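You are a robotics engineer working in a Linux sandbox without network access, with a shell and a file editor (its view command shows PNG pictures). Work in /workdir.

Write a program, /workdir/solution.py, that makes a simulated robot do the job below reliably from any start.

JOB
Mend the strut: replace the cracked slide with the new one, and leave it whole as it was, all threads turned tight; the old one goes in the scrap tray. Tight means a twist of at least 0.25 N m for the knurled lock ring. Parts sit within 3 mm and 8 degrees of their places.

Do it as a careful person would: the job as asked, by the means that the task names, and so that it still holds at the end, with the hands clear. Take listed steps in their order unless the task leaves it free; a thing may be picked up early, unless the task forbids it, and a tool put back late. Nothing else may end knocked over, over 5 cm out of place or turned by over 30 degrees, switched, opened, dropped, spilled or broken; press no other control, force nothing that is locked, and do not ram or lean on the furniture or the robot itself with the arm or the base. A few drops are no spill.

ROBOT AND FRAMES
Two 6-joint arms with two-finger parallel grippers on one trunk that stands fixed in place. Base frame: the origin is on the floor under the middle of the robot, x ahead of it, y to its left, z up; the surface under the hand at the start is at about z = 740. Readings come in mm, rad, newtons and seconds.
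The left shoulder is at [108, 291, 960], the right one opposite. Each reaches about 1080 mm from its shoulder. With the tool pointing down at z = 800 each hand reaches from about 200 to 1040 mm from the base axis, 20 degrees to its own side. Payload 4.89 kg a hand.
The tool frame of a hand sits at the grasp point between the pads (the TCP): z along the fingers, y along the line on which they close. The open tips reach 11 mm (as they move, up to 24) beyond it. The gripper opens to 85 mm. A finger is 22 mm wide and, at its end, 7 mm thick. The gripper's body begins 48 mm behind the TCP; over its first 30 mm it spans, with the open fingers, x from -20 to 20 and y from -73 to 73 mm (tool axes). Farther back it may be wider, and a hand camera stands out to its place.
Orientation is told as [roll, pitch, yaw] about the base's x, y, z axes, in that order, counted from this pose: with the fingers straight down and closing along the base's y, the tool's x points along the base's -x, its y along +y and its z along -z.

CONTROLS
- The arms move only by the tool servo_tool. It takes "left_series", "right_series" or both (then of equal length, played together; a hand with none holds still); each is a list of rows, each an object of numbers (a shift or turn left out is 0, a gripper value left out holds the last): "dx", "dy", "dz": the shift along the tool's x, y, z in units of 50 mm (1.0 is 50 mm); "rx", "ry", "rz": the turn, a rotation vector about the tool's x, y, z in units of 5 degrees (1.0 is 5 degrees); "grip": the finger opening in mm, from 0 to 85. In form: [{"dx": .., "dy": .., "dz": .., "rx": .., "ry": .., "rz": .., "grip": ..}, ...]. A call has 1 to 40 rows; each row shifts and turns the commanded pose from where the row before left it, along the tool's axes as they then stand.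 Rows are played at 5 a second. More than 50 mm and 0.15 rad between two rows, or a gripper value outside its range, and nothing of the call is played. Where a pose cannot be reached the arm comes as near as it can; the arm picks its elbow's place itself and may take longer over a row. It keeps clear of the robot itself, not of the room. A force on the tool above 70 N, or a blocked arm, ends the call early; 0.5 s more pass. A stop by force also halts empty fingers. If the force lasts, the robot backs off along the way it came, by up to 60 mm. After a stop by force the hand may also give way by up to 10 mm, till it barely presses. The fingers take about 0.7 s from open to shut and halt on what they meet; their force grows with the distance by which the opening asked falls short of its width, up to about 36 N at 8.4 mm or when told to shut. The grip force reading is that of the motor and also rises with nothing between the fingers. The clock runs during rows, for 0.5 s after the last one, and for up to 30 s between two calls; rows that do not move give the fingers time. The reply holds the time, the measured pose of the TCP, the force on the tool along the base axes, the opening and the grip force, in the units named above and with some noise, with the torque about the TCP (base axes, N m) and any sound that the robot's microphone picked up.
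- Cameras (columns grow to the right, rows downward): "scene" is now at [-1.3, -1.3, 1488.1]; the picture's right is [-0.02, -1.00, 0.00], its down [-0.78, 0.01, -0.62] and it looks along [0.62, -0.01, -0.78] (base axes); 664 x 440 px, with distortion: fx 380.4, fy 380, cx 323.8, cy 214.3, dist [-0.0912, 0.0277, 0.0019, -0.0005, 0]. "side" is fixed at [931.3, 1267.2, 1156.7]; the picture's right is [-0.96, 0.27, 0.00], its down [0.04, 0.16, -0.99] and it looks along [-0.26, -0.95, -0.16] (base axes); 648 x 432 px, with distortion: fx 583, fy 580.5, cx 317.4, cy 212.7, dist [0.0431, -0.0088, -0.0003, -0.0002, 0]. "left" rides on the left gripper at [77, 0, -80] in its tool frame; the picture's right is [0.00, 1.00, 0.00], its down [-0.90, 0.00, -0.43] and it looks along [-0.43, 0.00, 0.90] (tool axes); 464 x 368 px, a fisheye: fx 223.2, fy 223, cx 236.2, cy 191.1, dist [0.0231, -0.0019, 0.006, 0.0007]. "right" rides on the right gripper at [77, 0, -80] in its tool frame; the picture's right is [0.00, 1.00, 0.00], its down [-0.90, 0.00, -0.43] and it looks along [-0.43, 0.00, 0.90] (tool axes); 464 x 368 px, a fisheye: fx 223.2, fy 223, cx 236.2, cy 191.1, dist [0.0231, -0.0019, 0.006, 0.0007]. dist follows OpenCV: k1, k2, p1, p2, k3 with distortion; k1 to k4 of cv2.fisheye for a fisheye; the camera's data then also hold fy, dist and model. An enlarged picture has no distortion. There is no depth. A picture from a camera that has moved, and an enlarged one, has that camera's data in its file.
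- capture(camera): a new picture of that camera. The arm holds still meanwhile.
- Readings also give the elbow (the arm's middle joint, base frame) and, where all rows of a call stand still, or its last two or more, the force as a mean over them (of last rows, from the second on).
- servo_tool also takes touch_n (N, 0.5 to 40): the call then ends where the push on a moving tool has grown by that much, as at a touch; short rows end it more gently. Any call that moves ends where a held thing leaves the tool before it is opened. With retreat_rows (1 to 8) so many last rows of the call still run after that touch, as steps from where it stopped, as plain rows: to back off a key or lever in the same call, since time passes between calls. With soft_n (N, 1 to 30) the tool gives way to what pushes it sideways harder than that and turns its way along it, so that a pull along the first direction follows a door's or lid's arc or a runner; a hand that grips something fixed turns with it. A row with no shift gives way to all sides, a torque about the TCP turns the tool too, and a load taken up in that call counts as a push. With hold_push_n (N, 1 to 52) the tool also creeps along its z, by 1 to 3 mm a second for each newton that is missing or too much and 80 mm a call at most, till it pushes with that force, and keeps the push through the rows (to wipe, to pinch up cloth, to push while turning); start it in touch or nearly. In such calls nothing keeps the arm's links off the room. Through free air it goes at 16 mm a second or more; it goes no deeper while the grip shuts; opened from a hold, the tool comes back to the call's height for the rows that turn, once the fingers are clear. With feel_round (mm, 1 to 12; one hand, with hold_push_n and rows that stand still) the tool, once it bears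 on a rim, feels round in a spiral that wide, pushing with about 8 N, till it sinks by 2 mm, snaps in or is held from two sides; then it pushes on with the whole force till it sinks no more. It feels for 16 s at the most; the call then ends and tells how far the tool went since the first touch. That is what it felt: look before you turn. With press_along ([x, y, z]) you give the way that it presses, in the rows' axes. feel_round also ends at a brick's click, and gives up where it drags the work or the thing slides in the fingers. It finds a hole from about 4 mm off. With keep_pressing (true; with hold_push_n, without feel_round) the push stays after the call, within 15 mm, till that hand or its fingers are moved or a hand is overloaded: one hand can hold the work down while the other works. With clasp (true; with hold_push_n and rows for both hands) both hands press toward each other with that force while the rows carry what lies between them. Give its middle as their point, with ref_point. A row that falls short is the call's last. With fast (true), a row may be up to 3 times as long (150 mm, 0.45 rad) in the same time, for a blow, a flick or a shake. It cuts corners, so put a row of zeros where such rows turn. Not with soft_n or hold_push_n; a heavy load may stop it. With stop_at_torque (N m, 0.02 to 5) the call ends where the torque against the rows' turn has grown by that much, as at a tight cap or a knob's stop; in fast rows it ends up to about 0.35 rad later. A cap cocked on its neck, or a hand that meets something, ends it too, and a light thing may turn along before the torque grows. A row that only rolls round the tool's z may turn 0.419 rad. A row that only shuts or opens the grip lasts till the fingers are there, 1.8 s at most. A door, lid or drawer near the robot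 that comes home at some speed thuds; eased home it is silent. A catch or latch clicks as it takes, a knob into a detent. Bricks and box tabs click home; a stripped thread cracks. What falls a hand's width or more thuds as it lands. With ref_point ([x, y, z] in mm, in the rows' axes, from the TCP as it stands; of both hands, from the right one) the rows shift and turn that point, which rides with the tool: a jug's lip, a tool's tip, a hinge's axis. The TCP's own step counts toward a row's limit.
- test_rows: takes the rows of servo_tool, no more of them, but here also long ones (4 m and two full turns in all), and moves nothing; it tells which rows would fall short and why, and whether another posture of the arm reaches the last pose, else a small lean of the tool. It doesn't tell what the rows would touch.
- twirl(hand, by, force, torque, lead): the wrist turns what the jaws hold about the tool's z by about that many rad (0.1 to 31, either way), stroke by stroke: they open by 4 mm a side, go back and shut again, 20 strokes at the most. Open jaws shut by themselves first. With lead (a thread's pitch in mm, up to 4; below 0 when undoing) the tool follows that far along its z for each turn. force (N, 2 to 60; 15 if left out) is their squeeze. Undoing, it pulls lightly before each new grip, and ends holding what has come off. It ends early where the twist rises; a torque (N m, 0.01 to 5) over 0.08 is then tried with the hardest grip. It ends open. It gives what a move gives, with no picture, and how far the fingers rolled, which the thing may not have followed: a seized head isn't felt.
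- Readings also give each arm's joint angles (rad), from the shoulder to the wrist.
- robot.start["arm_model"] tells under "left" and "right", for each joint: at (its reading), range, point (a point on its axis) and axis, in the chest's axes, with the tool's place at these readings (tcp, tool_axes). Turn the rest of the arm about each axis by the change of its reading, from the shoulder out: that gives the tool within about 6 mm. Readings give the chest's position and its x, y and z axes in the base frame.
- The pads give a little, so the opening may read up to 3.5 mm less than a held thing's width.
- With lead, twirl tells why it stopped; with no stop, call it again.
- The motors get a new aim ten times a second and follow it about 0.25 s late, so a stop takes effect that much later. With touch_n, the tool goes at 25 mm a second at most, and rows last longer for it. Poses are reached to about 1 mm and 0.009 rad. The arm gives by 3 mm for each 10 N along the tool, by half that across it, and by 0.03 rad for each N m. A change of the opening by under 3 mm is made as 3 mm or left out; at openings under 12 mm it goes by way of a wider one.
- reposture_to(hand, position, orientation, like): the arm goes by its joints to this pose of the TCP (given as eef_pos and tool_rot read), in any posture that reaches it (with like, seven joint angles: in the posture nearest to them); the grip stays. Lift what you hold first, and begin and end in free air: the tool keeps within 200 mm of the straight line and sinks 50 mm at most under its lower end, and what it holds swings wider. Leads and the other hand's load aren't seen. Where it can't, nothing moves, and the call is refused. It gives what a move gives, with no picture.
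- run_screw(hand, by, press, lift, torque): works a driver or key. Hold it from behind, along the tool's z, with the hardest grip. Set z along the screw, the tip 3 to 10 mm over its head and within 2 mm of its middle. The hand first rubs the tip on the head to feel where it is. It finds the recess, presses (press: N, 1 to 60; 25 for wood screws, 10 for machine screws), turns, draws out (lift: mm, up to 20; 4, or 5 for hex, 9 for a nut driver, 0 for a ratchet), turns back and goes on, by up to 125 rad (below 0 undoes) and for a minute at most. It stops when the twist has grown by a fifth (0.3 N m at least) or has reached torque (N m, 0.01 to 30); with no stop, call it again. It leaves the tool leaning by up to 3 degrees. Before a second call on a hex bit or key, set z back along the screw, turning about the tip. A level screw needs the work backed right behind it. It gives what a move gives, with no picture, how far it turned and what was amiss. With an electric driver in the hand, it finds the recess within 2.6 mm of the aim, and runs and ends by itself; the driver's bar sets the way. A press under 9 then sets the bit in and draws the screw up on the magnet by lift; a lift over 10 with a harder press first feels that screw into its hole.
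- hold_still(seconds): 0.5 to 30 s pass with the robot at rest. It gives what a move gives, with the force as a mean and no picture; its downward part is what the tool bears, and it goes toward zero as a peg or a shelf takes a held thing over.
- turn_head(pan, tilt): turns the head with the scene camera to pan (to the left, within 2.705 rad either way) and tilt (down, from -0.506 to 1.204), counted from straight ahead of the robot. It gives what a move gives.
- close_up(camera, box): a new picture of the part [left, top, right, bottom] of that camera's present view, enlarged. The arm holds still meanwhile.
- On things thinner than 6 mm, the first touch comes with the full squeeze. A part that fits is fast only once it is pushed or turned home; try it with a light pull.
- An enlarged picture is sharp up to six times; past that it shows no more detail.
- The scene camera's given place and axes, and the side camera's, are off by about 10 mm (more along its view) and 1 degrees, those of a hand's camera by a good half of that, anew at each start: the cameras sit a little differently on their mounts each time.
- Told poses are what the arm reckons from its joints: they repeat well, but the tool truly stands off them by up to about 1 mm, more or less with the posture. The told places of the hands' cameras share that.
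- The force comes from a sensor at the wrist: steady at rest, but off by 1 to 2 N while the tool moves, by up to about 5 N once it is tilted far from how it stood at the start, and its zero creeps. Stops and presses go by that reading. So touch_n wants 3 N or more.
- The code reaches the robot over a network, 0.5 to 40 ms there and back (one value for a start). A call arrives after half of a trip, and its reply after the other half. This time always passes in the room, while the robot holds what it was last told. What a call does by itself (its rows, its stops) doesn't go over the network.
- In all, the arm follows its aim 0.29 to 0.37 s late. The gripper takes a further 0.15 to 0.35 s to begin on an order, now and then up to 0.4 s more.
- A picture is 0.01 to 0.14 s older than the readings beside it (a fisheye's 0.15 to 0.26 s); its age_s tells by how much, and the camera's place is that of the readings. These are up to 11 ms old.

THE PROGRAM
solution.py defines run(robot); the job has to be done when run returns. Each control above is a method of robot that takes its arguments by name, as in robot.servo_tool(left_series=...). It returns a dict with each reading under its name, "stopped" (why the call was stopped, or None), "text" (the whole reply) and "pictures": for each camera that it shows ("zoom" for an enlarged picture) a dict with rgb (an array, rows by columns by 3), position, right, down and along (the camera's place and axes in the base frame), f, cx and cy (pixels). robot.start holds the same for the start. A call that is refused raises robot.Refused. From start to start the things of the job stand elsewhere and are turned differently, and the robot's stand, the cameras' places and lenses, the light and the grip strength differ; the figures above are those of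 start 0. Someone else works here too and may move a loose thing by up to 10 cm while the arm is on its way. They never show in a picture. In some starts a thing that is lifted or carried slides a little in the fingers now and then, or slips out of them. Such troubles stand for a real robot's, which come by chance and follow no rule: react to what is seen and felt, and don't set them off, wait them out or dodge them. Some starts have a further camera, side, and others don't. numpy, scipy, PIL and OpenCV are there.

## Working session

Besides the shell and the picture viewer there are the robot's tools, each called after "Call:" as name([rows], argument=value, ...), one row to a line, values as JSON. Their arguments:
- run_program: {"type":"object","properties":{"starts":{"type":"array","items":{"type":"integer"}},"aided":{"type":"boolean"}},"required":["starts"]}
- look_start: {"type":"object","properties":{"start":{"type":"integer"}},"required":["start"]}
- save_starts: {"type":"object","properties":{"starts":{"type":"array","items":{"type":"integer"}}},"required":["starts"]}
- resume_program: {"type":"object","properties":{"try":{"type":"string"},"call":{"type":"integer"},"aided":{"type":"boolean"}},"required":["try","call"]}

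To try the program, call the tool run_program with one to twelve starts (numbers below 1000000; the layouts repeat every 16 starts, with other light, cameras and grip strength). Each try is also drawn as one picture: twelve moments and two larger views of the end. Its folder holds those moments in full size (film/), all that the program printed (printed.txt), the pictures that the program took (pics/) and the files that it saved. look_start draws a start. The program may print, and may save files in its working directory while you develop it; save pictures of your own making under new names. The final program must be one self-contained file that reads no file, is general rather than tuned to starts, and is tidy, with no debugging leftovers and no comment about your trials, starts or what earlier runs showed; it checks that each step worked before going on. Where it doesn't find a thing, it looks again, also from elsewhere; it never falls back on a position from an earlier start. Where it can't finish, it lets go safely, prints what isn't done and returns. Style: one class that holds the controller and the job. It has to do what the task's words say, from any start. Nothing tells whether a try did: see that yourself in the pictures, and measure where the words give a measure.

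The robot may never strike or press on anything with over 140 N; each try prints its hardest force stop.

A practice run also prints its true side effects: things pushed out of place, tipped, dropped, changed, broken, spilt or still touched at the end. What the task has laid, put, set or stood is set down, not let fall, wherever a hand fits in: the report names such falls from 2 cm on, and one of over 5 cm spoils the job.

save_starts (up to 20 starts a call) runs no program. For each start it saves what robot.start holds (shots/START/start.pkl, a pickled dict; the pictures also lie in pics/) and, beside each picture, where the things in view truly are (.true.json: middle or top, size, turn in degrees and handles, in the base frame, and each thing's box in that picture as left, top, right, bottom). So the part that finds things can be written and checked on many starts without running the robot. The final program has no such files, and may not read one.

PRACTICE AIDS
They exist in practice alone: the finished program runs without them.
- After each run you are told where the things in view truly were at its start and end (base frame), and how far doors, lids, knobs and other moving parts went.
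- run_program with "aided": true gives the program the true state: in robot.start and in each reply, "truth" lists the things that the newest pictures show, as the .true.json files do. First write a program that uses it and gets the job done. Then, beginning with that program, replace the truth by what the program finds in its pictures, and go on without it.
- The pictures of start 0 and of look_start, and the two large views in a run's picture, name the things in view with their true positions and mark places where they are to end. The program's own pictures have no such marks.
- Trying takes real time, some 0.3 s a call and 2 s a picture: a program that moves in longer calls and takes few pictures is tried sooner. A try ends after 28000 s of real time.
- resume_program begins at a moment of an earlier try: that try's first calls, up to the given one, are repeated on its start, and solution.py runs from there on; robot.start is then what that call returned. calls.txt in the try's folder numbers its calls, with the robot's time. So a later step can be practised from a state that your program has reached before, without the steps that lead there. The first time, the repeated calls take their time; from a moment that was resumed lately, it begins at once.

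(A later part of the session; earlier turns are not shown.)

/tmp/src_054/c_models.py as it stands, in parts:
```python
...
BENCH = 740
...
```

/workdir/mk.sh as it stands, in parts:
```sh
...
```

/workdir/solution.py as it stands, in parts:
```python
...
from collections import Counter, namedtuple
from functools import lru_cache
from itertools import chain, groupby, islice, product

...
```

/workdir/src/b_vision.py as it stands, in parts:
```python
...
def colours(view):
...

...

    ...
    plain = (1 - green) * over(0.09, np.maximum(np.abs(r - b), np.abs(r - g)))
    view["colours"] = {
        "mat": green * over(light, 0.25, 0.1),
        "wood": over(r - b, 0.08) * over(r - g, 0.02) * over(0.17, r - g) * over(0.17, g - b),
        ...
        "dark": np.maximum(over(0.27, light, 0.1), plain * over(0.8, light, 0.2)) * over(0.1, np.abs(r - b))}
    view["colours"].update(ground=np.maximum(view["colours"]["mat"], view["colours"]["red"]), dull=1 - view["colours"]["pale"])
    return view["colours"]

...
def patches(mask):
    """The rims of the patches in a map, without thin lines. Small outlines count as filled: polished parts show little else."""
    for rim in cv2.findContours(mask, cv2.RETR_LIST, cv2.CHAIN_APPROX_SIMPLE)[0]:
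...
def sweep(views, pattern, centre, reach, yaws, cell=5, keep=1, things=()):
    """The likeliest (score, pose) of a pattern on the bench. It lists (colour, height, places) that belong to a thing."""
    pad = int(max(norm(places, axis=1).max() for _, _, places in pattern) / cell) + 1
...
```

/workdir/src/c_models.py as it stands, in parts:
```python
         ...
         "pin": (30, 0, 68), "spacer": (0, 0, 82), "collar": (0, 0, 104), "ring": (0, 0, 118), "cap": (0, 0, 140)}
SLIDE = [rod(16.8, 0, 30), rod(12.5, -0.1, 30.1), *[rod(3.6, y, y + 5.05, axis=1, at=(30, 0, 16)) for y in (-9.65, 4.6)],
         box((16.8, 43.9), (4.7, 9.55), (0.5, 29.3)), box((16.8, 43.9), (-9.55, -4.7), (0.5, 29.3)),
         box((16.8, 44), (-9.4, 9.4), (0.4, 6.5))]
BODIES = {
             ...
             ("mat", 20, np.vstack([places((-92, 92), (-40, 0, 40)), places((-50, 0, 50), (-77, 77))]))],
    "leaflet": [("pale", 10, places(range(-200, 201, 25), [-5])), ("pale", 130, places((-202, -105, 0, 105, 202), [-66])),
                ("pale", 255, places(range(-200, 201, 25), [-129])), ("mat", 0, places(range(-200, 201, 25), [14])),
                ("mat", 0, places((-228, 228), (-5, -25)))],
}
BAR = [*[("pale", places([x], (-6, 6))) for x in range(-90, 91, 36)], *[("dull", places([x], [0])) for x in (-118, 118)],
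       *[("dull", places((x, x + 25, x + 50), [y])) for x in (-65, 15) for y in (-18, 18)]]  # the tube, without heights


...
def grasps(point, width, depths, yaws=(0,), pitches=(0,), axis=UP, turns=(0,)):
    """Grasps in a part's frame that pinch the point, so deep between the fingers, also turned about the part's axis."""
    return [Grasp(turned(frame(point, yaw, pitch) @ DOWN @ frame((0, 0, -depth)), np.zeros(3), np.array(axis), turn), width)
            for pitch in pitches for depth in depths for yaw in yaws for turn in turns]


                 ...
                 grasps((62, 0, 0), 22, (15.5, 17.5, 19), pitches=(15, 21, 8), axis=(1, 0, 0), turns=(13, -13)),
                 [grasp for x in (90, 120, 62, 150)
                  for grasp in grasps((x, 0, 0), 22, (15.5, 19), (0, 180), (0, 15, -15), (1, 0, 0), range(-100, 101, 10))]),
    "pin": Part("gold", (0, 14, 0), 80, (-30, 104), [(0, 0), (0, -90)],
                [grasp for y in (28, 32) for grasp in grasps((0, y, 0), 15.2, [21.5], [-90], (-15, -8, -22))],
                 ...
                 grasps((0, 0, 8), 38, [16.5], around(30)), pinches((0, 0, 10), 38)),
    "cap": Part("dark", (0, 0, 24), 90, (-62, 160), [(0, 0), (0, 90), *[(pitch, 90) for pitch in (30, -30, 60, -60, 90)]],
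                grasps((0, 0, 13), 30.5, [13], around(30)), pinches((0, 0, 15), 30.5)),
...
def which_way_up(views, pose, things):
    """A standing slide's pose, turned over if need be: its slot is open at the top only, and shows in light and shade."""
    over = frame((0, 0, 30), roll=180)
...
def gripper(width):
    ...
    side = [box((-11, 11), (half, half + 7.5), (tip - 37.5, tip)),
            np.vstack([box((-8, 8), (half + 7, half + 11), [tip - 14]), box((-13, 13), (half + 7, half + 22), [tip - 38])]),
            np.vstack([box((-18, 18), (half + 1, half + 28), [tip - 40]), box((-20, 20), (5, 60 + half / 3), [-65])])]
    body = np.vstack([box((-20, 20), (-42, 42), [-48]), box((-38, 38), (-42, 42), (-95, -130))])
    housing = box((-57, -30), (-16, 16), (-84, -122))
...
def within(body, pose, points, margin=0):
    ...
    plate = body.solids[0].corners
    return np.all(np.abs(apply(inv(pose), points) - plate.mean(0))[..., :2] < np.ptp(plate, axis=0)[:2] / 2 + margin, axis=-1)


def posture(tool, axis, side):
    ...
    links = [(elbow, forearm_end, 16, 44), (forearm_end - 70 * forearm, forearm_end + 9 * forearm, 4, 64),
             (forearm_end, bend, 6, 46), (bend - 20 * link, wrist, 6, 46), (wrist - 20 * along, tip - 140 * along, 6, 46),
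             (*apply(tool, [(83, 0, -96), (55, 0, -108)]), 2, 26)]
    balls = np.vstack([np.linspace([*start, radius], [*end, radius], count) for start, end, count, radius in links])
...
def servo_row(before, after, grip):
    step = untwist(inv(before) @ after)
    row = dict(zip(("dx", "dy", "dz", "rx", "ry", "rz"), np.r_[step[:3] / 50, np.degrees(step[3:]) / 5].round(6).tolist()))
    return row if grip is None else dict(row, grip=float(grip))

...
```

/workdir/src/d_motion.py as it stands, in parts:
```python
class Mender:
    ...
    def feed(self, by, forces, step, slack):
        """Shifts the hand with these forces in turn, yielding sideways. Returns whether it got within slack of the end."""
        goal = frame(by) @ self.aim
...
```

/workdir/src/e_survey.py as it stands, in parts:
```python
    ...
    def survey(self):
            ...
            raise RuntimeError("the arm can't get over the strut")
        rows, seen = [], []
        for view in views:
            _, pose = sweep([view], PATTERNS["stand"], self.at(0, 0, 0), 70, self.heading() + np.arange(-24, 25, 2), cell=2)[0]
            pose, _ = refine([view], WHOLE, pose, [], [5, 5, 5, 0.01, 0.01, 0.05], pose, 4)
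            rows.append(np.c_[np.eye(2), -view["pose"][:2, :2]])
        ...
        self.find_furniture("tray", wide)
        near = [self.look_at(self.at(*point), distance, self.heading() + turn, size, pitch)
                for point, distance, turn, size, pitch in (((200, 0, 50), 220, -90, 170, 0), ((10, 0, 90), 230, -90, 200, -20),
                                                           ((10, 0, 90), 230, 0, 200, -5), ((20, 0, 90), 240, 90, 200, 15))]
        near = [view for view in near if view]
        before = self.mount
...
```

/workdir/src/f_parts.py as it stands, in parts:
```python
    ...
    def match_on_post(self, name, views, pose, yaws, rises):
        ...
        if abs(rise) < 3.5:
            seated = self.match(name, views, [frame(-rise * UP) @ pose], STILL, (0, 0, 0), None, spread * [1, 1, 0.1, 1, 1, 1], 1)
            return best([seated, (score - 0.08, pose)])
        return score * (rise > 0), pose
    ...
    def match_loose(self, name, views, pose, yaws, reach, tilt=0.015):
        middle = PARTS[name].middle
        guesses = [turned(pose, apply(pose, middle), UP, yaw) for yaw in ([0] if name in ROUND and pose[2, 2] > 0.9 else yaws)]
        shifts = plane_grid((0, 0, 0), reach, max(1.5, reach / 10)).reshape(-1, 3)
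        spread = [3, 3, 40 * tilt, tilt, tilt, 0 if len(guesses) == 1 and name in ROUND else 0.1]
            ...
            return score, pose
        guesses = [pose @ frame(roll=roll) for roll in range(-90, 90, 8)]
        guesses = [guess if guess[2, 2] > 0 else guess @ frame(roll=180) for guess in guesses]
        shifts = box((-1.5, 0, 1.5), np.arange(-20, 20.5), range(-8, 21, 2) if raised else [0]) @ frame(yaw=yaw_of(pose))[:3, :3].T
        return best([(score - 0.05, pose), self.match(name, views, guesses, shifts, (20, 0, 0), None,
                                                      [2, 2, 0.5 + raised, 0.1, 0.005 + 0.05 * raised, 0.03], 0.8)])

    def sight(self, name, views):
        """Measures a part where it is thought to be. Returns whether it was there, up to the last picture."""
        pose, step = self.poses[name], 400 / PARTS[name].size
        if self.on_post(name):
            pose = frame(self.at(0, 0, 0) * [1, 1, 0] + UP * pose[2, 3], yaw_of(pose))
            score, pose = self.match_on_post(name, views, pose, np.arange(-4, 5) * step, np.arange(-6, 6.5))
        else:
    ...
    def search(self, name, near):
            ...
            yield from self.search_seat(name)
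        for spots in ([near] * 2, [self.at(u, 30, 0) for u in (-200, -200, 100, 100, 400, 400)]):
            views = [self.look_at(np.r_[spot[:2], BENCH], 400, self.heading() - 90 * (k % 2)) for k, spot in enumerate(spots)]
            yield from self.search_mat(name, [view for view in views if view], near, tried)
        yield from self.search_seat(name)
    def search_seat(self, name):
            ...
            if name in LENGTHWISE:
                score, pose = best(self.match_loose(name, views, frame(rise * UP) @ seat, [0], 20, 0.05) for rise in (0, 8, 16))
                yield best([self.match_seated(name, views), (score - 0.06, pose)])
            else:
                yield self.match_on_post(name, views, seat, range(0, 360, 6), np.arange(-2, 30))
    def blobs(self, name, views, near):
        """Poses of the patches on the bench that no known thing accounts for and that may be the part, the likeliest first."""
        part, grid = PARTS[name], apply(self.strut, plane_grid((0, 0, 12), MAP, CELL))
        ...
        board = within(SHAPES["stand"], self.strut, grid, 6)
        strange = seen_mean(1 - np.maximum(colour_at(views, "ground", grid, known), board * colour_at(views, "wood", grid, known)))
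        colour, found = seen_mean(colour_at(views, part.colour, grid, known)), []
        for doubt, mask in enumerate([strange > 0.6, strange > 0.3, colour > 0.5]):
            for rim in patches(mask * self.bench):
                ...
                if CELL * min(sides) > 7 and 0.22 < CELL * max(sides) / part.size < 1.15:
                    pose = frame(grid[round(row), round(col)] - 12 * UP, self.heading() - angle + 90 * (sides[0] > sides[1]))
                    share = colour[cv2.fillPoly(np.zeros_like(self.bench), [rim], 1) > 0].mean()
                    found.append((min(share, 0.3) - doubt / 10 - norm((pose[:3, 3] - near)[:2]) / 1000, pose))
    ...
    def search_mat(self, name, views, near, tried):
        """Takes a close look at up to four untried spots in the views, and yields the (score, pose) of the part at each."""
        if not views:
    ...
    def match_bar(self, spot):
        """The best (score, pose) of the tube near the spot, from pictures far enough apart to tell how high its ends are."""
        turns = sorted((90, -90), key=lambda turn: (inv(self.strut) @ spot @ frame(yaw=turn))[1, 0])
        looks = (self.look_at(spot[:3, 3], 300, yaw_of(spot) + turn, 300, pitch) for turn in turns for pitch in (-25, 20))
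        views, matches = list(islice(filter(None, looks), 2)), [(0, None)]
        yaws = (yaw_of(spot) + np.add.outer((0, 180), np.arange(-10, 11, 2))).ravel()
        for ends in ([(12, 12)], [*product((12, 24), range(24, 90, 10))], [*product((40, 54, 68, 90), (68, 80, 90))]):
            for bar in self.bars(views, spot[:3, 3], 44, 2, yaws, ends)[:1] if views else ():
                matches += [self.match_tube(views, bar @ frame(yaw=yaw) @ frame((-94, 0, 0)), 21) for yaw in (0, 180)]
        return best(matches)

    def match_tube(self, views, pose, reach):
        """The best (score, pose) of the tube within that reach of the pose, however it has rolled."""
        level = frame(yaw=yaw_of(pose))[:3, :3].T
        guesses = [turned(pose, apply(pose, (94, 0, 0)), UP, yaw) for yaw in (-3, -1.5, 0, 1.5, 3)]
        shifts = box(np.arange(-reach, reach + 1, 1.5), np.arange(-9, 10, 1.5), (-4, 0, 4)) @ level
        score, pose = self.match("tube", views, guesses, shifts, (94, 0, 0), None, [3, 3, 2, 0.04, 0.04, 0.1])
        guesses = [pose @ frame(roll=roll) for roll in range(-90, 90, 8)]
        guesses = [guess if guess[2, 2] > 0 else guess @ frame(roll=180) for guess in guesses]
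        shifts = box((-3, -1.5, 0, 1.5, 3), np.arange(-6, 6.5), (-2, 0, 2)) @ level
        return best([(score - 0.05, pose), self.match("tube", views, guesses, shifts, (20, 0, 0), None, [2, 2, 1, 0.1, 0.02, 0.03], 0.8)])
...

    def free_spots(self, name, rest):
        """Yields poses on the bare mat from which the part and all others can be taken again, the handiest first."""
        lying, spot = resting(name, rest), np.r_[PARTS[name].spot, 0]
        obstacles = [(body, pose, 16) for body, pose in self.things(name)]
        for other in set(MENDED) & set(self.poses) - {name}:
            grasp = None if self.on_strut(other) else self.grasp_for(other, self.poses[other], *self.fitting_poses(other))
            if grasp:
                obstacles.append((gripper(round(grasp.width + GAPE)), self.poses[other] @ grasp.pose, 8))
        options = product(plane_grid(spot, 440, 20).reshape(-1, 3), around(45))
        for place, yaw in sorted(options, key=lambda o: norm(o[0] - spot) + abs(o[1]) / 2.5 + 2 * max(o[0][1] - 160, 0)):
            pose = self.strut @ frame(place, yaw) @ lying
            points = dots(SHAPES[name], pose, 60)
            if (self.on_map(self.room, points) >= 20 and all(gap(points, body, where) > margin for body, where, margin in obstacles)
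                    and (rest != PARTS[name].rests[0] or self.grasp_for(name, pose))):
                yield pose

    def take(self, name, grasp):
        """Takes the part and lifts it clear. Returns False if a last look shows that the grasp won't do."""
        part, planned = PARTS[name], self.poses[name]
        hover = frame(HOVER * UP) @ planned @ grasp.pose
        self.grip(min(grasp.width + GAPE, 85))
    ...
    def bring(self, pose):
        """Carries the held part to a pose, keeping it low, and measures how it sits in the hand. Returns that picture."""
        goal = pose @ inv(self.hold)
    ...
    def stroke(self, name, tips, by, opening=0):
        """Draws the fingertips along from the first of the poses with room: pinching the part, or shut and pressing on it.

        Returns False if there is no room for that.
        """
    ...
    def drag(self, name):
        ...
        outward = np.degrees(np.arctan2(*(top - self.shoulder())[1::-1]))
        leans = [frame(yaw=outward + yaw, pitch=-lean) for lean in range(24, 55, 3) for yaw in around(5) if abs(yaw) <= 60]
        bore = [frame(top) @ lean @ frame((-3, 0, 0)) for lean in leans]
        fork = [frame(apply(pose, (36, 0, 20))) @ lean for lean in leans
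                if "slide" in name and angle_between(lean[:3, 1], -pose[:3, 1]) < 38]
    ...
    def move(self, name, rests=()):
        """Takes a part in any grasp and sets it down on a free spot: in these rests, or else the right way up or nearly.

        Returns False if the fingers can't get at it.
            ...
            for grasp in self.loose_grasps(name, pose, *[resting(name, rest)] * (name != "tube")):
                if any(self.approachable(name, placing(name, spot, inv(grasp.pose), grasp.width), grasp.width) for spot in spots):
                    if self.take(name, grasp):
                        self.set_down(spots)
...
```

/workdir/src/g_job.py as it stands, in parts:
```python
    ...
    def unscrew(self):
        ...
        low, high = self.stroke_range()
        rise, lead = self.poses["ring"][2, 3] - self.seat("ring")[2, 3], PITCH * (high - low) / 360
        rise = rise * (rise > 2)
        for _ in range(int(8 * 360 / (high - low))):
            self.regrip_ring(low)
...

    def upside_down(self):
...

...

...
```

```bash
cd /workdir && cat dev/sub.py && cat > /tmp/e6.py <<'EOF'
exec(open('dev/sub.py').read())
sub('''    view["colours"] = {
        "mat": green * over(light, 0.25, 0.1),''','''    kinds = {
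        "mat": green * over(light, 0.25, 0.1),''')
sub('''    view["colours"].update(ground=np.maximum(view["colours"]["mat"], view["colours"]["red"]), dull=1 - view["colours"]["pale"])
''','''    view["colours"] = dict(kinds, ground=np.maximum(kinds["mat"], kinds["red"]), dull=1 - kinds["pale"])
''')
sub('''"""The rims of the patches in a map, without thin lines. Small outlines count as filled: polished parts show little else."""''',
    '''"""The rims of a map's patches, without thin lines. Small outlines are filled: polished parts show little else."""''')
sub('''"""The likeliest (score, pose) of a pattern on the bench. It lists (colour, height, places) that belong to a thing."""''',
    '''"""The likeliest (score, pose) of a pattern on the bench; a pattern lists a thing's (colour, height, places)."""''')
sub('''SLIDE = [rod(16.8, 0, 30), rod(12.5, -0.1, 30.1), *[rod(3.6, y, y + 5.05, axis=1, at=(30, 0, 16)) for y in (-9.65, 4.6)],
''','''SLIDE = [rod(16.8, 0, 30), rod(12.5, -0.1, 30.1),
         *[rod(3.6, y, y + 5.05, axis=1, at=(30, 0, 16)) for y in (-9.65, 4.6)],
''')
sub('''    "leaflet": [("pale", 10, places(range(-200, 201, 25), [-5])), ("pale", 130, places((-202, -105, 0, 105, 202), [-66])),
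                ("pale", 255, places(range(-200, 201, 25), [-129])), ("mat", 0, places(range(-200, 201, 25), [14])),
                ("mat", 0, places((-228, 228), (-5, -25)))],
''','''    "leaflet": [("pale", 10, places(range(-200, 201, 25), [-5])),
                ("pale", 130, places((-202, -105, 0, 105, 202), [-66])),
                ("pale", 255, places(range(-200, 201, 25), [-129])),
                ("mat", 0, places(range(-200, 201, 25), [14])), ("mat", 0, places((-228, 228), (-5, -25)))],
''')
sub('''BAR = [*[("pale", places([x], (-6, 6))) for x in range(-90, 91, 36)], *[("dull", places([x], [0])) for x in (-118, 118)],
       *[("dull", places((x, x + 25, x + 50), [y])) for x in (-65, 15) for y in (-18, 18)]]  # the tube, without heights
''','''BAR = [*[("pale", places([x], (-6, 6))) for x in range(-90, 91, 36)],  # the tube's pattern, without heights
       *[("dull", places([x], [0])) for x in (-118, 118)],
       *[("dull", places((x, x + 25, x + 50), [y])) for x in (-65, 15) for y in (-18, 18)]]
''')
sub('''    return [Grasp(turned(frame(point, yaw, pitch) @ DOWN @ frame((0, 0, -depth)), np.zeros(3), np.array(axis), turn), width)
            for pitch in pitches for depth in depths for yaw in yaws for turn in turns]
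''','''    tools = [frame(point, yaw, pitch) @ DOWN @ frame((0, 0, -depth))
             for pitch, depth, yaw in product(pitches, depths, yaws)]
    return [Grasp(turned(tool, np.zeros(3), np.array(axis), turn), width) for tool in tools for turn in turns]
''')
sub('''                 [grasp for x in (90, 120, 62, 150)
                  for grasp in grasps((x, 0, 0), 22, (15.5, 19), (0, 180), (0, 15, -15), (1, 0, 0), range(-100, 101, 10))]),
''','''                 [grasp for x in (90, 120, 62, 150) for grasp in
                  grasps((x, 0, 0), 22, (15.5, 19), (0, 180), (0, 15, -15), (1, 0, 0), range(-100, 101, 10))]),
''')
sub('''(-62, 160), [(0, 0), (0, 90), *[(pitch, 90) for pitch in (30, -30, 60, -60, 90)]],''','''(-62, 160), [(0, 0), *[(pitch, 90) for pitch in (0, 30, -30, 60, -60, 90)]],''')
sub('''"""A standing slide's pose, turned over if need be: its slot is open at the top only, and shows in light and shade."""''',
    '''"""A standing slide's pose, turned over if need be: its slot is open at the top only, and shows by its shade."""''')
sub('''            np.vstack([box((-8, 8), (half + 7, half + 11), [tip - 14]), box((-13, 13), (half + 7, half + 22), [tip - 38])]),
''','''            np.vstack([box((-8, 8), (half + 7, half + 11), [tip - 14]),
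                       box((-13, 13), (half + 7, half + 22), [tip - 38])]),
''')
sub('''    return np.all(np.abs(apply(inv(pose), points) - plate.mean(0))[..., :2] < np.ptp(plate, axis=0)[:2] / 2 + margin, axis=-1)
''','''    outside = np.abs(apply(inv(pose), points) - plate.mean(0)) - np.ptp(plate, axis=0) / 2
    return np.all(outside[..., :2] < margin, axis=-1)
''')
sub('''             (forearm_end, bend, 6, 46), (bend - 20 * link, wrist, 6, 46), (wrist - 20 * along, tip - 140 * along, 6, 46),
             (*apply''','''             (forearm_end, bend, 6, 46), (bend - 20 * link, wrist, 6, 46),
             (wrist - 20 * along, tip - 140 * along, 6, 46), (*apply''')
sub('''    row = dict(zip(("dx", "dy", "dz", "rx", "ry", "rz"), np.r_[step[:3] / 50, np.degrees(step[3:]) / 5].round(6).tolist()))
''','''    values = np.r_[step[:3] / 50, np.degrees(step[3:]) / 5].round(6).tolist()
    row = dict(zip(("dx", "dy", "dz", "rx", "ry", "rz"), values))
''')
sub('''"""Shifts the hand with these forces in turn, yielding sideways. Returns whether it got within slack of the end."""''',
    '''"""Shifts the hand with these forces in turn, yielding sideways. Returns whether it arrived, within slack."""''')
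sub('''        rows, seen = [], []
        for view in views:
            _, pose = sweep([view], PATTERNS["stand"], self.at(0, 0, 0), 70, self.heading() + np.arange(-24, 25, 2), cell=2)[0]
''','''        rows, seen, yaws = [], [], self.heading() + np.arange(-24, 25, 2)
        for view in views:
            _, pose = sweep([view], PATTERNS["stand"], self.at(0, 0, 0), 70, yaws, cell=2)[0]
''')
sub('''        near = [self.look_at(self.at(*point), distance, self.heading() + turn, size, pitch)
                for point, distance, turn, size, pitch in (((200, 0, 50), 220, -90, 170, 0), ((10, 0, 90), 230, -90, 200, -20),
                                                           ((10, 0, 90), 230, 0, 200, -5), ((20, 0, 90), 240, 90, 200, 15))]
''','''        looks = [((200, 0, 50), 220, -90, 170, 0), ((10, 0, 90), 230, -90, 200, -20),
                 ((10, 0, 90), 230, 0, 200, -5), ((20, 0, 90), 240, 90, 200, 15)]
        near = [self.look_at(self.at(*point), distance, self.heading() + turn, size, pitch)
                for point, distance, turn, size, pitch in looks]
''')
sub('''            seated = self.match(name, views, [frame(-rise * UP) @ pose], STILL, (0, 0, 0), None, spread * [1, 1, 0.1, 1, 1, 1], 1)
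''','''            spread[2] = 0.2
            seated = self.match(name, views, [frame(-rise * UP) @ pose], STILL, (0, 0, 0), None, spread, 1)
''')
sub('''        middle = PARTS[name].middle
        guesses = [turned(pose, apply(pose, middle), UP, yaw) for yaw in ([0] if name in ROUND and pose[2, 2] > 0.9 else yaws)]
''','''        """The best (score, pose) of a part that lies within that reach of the pose, turned by one of the yaws."""
        middle, yaws = PARTS[name].middle, [0] if name in ROUND and pose[2, 2] > 0.9 else yaws
        guesses = [turned(pose, apply(pose, middle), UP, yaw) for yaw in yaws]
''')
sub('''        guesses = [pose @ frame(roll=roll) for roll in range(-90, 90, 8)]
        guesses = [guess if guess[2, 2] > 0 else guess @ frame(roll=180) for guess in guesses]
        shifts = box((-1.5, 0, 1.5), np.arange(-20, 20.5), range(-8, 21, 2) if raised else [0]) @ frame(yaw=yaw_of(pose))[:3, :3].T
        return best([(score - 0.05, pose), self.match(name, views, guesses, shifts, (20, 0, 0), None,
                                                      [2, 2, 0.5 + raised, 0.1, 0.005 + 0.05 * raised, 0.03], 0.8)])
''','''        shifts = box((-1.5, 0, 1.5), np.arange(-20, 20.5), range(-8, 21, 2) if raised else [0])
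        spread = [2, 2, 0.5 + raised, 0.1, 0.005 + 0.05 * raised, 0.03]
        return best([(score - 0.05, pose), self.match_roll(views, pose, shifts, spread)])

    def match_roll(self, views, pose, shifts, spread):
        """The best (score, pose) of the tube, however it has rolled. The shifts count along it, across it and up."""
        guesses = [pose @ frame(roll=roll) for roll in range(-90, 90, 8)]
        guesses = [guess if guess[2, 2] > 0 else guess @ frame(roll=180) for guess in guesses]
        return self.match("tube", views, guesses, apply(frame(yaw=yaw_of(pose)), shifts), (20, 0, 0), None, spread, 0.8)
''')
redef('match_tube','''    def match_tube(self, views, pose, reach):
        """The best (score, pose) of the tube near the pose, shifted along itself by up to that reach."""
        middle = PARTS["tube"].middle
        guesses = [turned(pose, apply(pose, middle), UP, yaw) for yaw in (-3, -1.5, 0, 1.5, 3)]
        shifts = apply(frame(yaw=yaw_of(pose)), box(np.arange(-reach, reach + 1, 1.5), np.arange(-9, 10, 1.5), (-4, 0, 4)))
        score, pose = self.match("tube", views, guesses, shifts, middle, None, [3, 3, 2, 0.04, 0.04, 0.1])
        shifts = box((-3, -1.5, 0, 1.5, 3), np.arange(-6, 6.5), (-2, 0, 2))
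        return best([(score - 0.05, pose), self.match_roll(views, pose, shifts, [2, 2, 1, 0.1, 0.02, 0.03])])
''')
sub('''        shifts = apply(frame(yaw=yaw_of(pose)), box(np.arange(-reach, reach + 1, 1.5), np.arange(-9, 10, 1.5), (-4, 0, 4)))
        score, pose = self.match("tube", views, guesses, shifts, middle, None, [3, 3, 2, 0.04, 0.04, 0.1])
''','''        shifts = box(np.arange(-reach, reach + 1, 1.5), np.arange(-9, 10, 1.5), (-4, 0, 4))
        score, pose = self.match("tube", views, guesses, apply(frame(yaw=yaw_of(pose)), shifts), middle, None,
                                 [3, 3, 2, 0.04, 0.04, 0.1])
''')
sub('''            views = [self.look_at(np.r_[spot[:2], BENCH], 400, self.heading() - 90 * (k % 2)) for k, spot in enumerate(spots)]
''','''            views = [self.look_at(np.r_[spot[:2], BENCH], 400, self.heading() + turn)
                     for spot, turn in product(spots, (0, -90))]
''')
sub('''for spots in ([near] * 2, [self.at(u, 30, 0) for u in (-200, -200, 100, 100, 400, 400)]):''','''for spots in ([near], [self.at(u, 30, 0) for u in (-200, 100, 400)]):''')
sub('''                score, pose = best(self.match_loose(name, views, frame(rise * UP) @ seat, [0], 20, 0.05) for rise in (0, 8, 16))
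''','''                score, pose = best(self.match_loose(name, views, frame(rise * UP) @ seat, [0], 20, 0.05)
                                   for rise in (0, 8, 16))
''')
sub('''"""Poses of the patches on the bench that no known thing accounts for and that may be the part, the likeliest first."""''',
    '''"""Poses of the unexplained patches on the bench that may be the part, the likeliest first."""''')
sub('''        strange = seen_mean(1 - np.maximum(colour_at(views, "ground", grid, known), board * colour_at(views, "wood", grid, known)))
        colour, found = seen_mean(colour_at(views, part.colour, grid, known)), []
''','''        ground, wood, colour = (colour_at(views, kind, grid, known) for kind in ("ground", "wood", part.colour))
        strange, colour, found = seen_mean(1 - np.maximum(ground, board * wood)), seen_mean(colour), []
''')
sub('''                    pose = frame(grid[round(row), round(col)] - 12 * UP, self.heading() - angle + 90 * (sides[0] > sides[1]))
''','''                    yaw = self.heading() - angle + 90 * (sides[0] > sides[1])
                    pose = frame(grid[round(row), round(col)] - 12 * UP, yaw)
''')
sub('''"""Takes a close look at up to four untried spots in the views, and yields the (score, pose) of the part at each."""''',
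    '''"""Looks closely at up to four untried spots in the views, and yields the part's (score, pose) at each."""''')
sub('''"""The best (score, pose) of the tube near the spot, from pictures far enough apart to tell how high its ends are."""''',
    '''"""The best (score, pose) of the tube near the spot, from two sides that tell how high its ends are."""''')
sub('''        looks = (self.look_at(spot[:3, 3], 300, yaw_of(spot) + turn, 300, pitch) for turn in turns for pitch in (-25, 20))
''','''        looks = (self.look_at(spot[:3, 3], 300, yaw_of(spot) + turn, 300, pitch)
                 for turn, pitch in product(turns, (-25, 20)))
''')
redef('free_spots','''    def free_spots(self, name, rest):
        """Yields poses on the bare mat from which the part and all others can be taken again, the handiest first."""
        def cost(option):
            place, yaw = option
            return norm(place - spot) + abs(yaw) / 2.5 + 2 * max(place[1] - 160, 0)

        lying, spot = resting(name, rest), np.r_[PARTS[name].spot, 0]
        obstacles = [(body, pose, 16) for body, pose in self.things(name)]
        for other in MENDED:
            if other != name and other in self.poses and not self.on_strut(other):
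                if grasp := self.grasp_for(other, self.poses[other], *self.fitting_poses(other)):
                    obstacles.append((gripper(round(grasp.width + GAPE)), self.poses[other] @ grasp.pose, 8))
        for place, yaw in sorted(product(plane_grid(spot, 440, 20).reshape(-1, 3), around(45)), key=cost):
            pose = self.strut @ frame(place, yaw) @ lying
            points = dots(SHAPES[name], pose, 60)
            if (self.on_map(self.room, points) >= 20
                    and all(gap(points, body, where) > margin for body, where, margin in obstacles)
                    and (rest != PARTS[name].rests[0] or self.grasp_for(name, pose))):
                yield pose
''')
sub('''"""Carries the held part to a pose, keeping it low, and measures how it sits in the hand. Returns that picture."""''',
    '''"""Carries the held part to a pose, keeping it low, and looks how it sits in the hand. Returns the picture."""''')
sub('''"""Draws the fingertips along from the first of the poses with room: pinching the part, or shut and pressing on it.

        Returns False if there is no room for that.''','''"""Draws the fingertips along: pinching the part, or shut and pressing on it.

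        They start from the first of the poses that has room. Returns False if none has.''')
sub('''        leans = [frame(yaw=outward + yaw, pitch=-lean) for lean in range(24, 55, 3) for yaw in around(5) if abs(yaw) <= 60]
''','''        leans = [frame(yaw=outward + yaw, pitch=-lean)
                 for lean in range(24, 55, 3) for yaw in around(5) if abs(yaw) <= 60]
''')
sub('''"""Takes a part in any grasp and sets it down on a free spot: in these rests, or else the right way up or nearly.
''','''"""Takes a part in any grasp and sets it down on a free spot, in these rests or else as upright as may be.
''')
sub('''                if any(self.approachable(name, placing(name, spot, inv(grasp.pose), grasp.width), grasp.width) for spot in spots):
''','''                tools = (placing(name, spot, inv(grasp.pose), grasp.width) for spot in spots)
                if any(self.approachable(name, tool, grasp.width) for tool in tools):
''')
sub('''        return not self.threaded and self.on_strut("ring") and (self.poses["ring"] - self.seat("ring"))[2, 3] < THREAD / 2
''','''        return not self.threaded and self.on_strut("ring") and self.rise("ring") < THREAD / 2
''')
sub('''    def upside_down(self):''','''    def rise(self, name):
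        return self.poses[name][2, 3] - self.seat(name)[2, 3]

    def upside_down(self):''')
sub('''        rise, lead = self.poses["ring"][2, 3] - self.seat("ring")[2, 3], PITCH * (high - low) / 360
        rise = rise * (rise > 2)
''','''        rise, lead = self.rise("ring") if self.rise("ring") > 2 else 0, PITCH * (high - low) / 360
''')
sub('''        rise, lead = self.poses["ring"][2, 3] - self.seat("ring")[2, 3], PITCH * (high - low) / 360
''','''        rise, lead = self.rise("ring"), PITCH * (high - low) / 360
''')
sub('''self.poses[name][2, 3] < self.seat(name)[2, 3] + THREAD + 3 and''','''self.rise(name) < THREAD + 3 and''')
sub('''        return {name, "tray"} <= set(self.poses) and all(abs(apply(inv(self.poses["tray"]), self.middle(name))) < [60, 45, 32])
''','''        if name not in self.poses or "tray" not in self.poses:
            return False
        return all(abs(apply(inv(self.poses["tray"]), self.middle(name))) < [60, 45, 32])
''')
sub('''        score, seen = self.match("new slide", views, guesses, plane_grid((0, 0, 0), 1, 1).reshape(-1, 3), (0, 0, 0), None,
''','''        score, seen = self.match("new slide", views, guesses, box((-1, 0, 1), (-1, 0, 1), [0]), (0, 0, 0), None,
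''')
sub('''        outside, inside = (entry(fork, depth, side * (0.6 * depth + error), SKEW * side) @ inv(self.hold) for depth in (-4, 2.5))
''','''        outside, inside = (entry(fork, depth, side * (0.6 * depth + error), SKEW * side) @ inv(self.hold)
                           for depth in (-4, 2.5))
''')
EOF
python3 /tmp/e6.py && ./mk.sh && awk 'length>120 {print FILENAME":"FNR": "$0}' src/*.py; python3 -c "import solution"; cat src/h_run.py
```

```text
import glob
def sub(old,new,count=1):
    hits=[f for f in sorted(glob.glob('/workdir/src/*.py')) if old in open(f).read()]
    assert len(hits)==1,(old[:60],hits)
    s=open(hits[0]).read(); assert count==0 or s.count(old)==count,(old[:60],s.count(old))
    open(hits[0],'w').write(s.replace(old,new))
def redef(name,new):
    """replace a whole def (method or function) by new text"""
    import re
    for f in sorted(glob.glob('/workdir/src/*.py')):
        L=open(f).read().split('\n')
        for i,l in enumerate(L):
            m=re.match(r'( *)def '+name+r'\(',l)
            if m and len(m[1])==len(new.lstrip('\n'))-len(new.lstrip()) or (m and not new.strip()):
                j=i+1
                while j<len(L) and (not L[j].strip() or len(L[j])-len(L[j].lstrip())>len(m[1])): j+=1
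                k=j
                while not L[k-1].strip(): k-=1
                L[i:(k if new.strip() else j)]=new.strip('\n').split('\n') if new.strip() else []
                open(f,'w').write('\n'.join(L)); return
    raise KeyError(name)


def run(robot):
    mender = Mender(robot)
    try:
        mender.work()
        print("The strut is mended, and the old slide is in the scrap tray.")
    except Exception as trouble:
        print(f"Stopped: {trouble}. Not in place: {', '.join(mender.left_undone())}.")
        mender.let_go()
```

```bash
cd /workdir && cat > /tmp/e7.py <<'EOF'
exec(open('dev/sub.py').read())
sub('''        mender.let_go()''','''        with suppress(RuntimeError, robot.Refused):
            mender.let_go()''')
sub('''from functools import lru_cache
''','''from contextlib import suppress
from functools import lru_cache
''')
EOF
python3 /tmp/e7.py && ./mk.sh && python3 -c "import solution" && python3 - <<'EOF'
import ast,re
src=open('/workdir/solution.py').read()
t=ast.parse(src)
names=[n.name for n in ast.walk(t) if isinstance(n,ast.FunctionDef)]
consts=[x.id for n in t.body if isinstance(n,ast.Assign) for x in n.targets if isinstance(x,ast.Name)]
imports=[a.asname or a.name for n in t.body if isinstance(n,(ast.Import,ast.ImportFrom)) for a in n.names]
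for n in names+consts+imports:
    if len(re.findall(r'\b'+n+r'\b',src))<2: print('unused',n)
print([ (n.name,n.end_lineno-n.lineno) for n in ast.walk(t) if isinstance(n,ast.FunctionDef) and n.end_lineno-n.lineno>30])
print([n.name for n in ast.walk(t) if isinstance(n,ast.FunctionDef) and not ast.get_docstring(n) and n.end_lineno-n.lineno>5])
EOF
wc solution.py
```

```text
unused __init__
[('refine', 31), ('survey', 32), ('take', 35)]
['gripper', 'run', '__init__', 'sits_right']
 1882 11946 96490 solution.py
```

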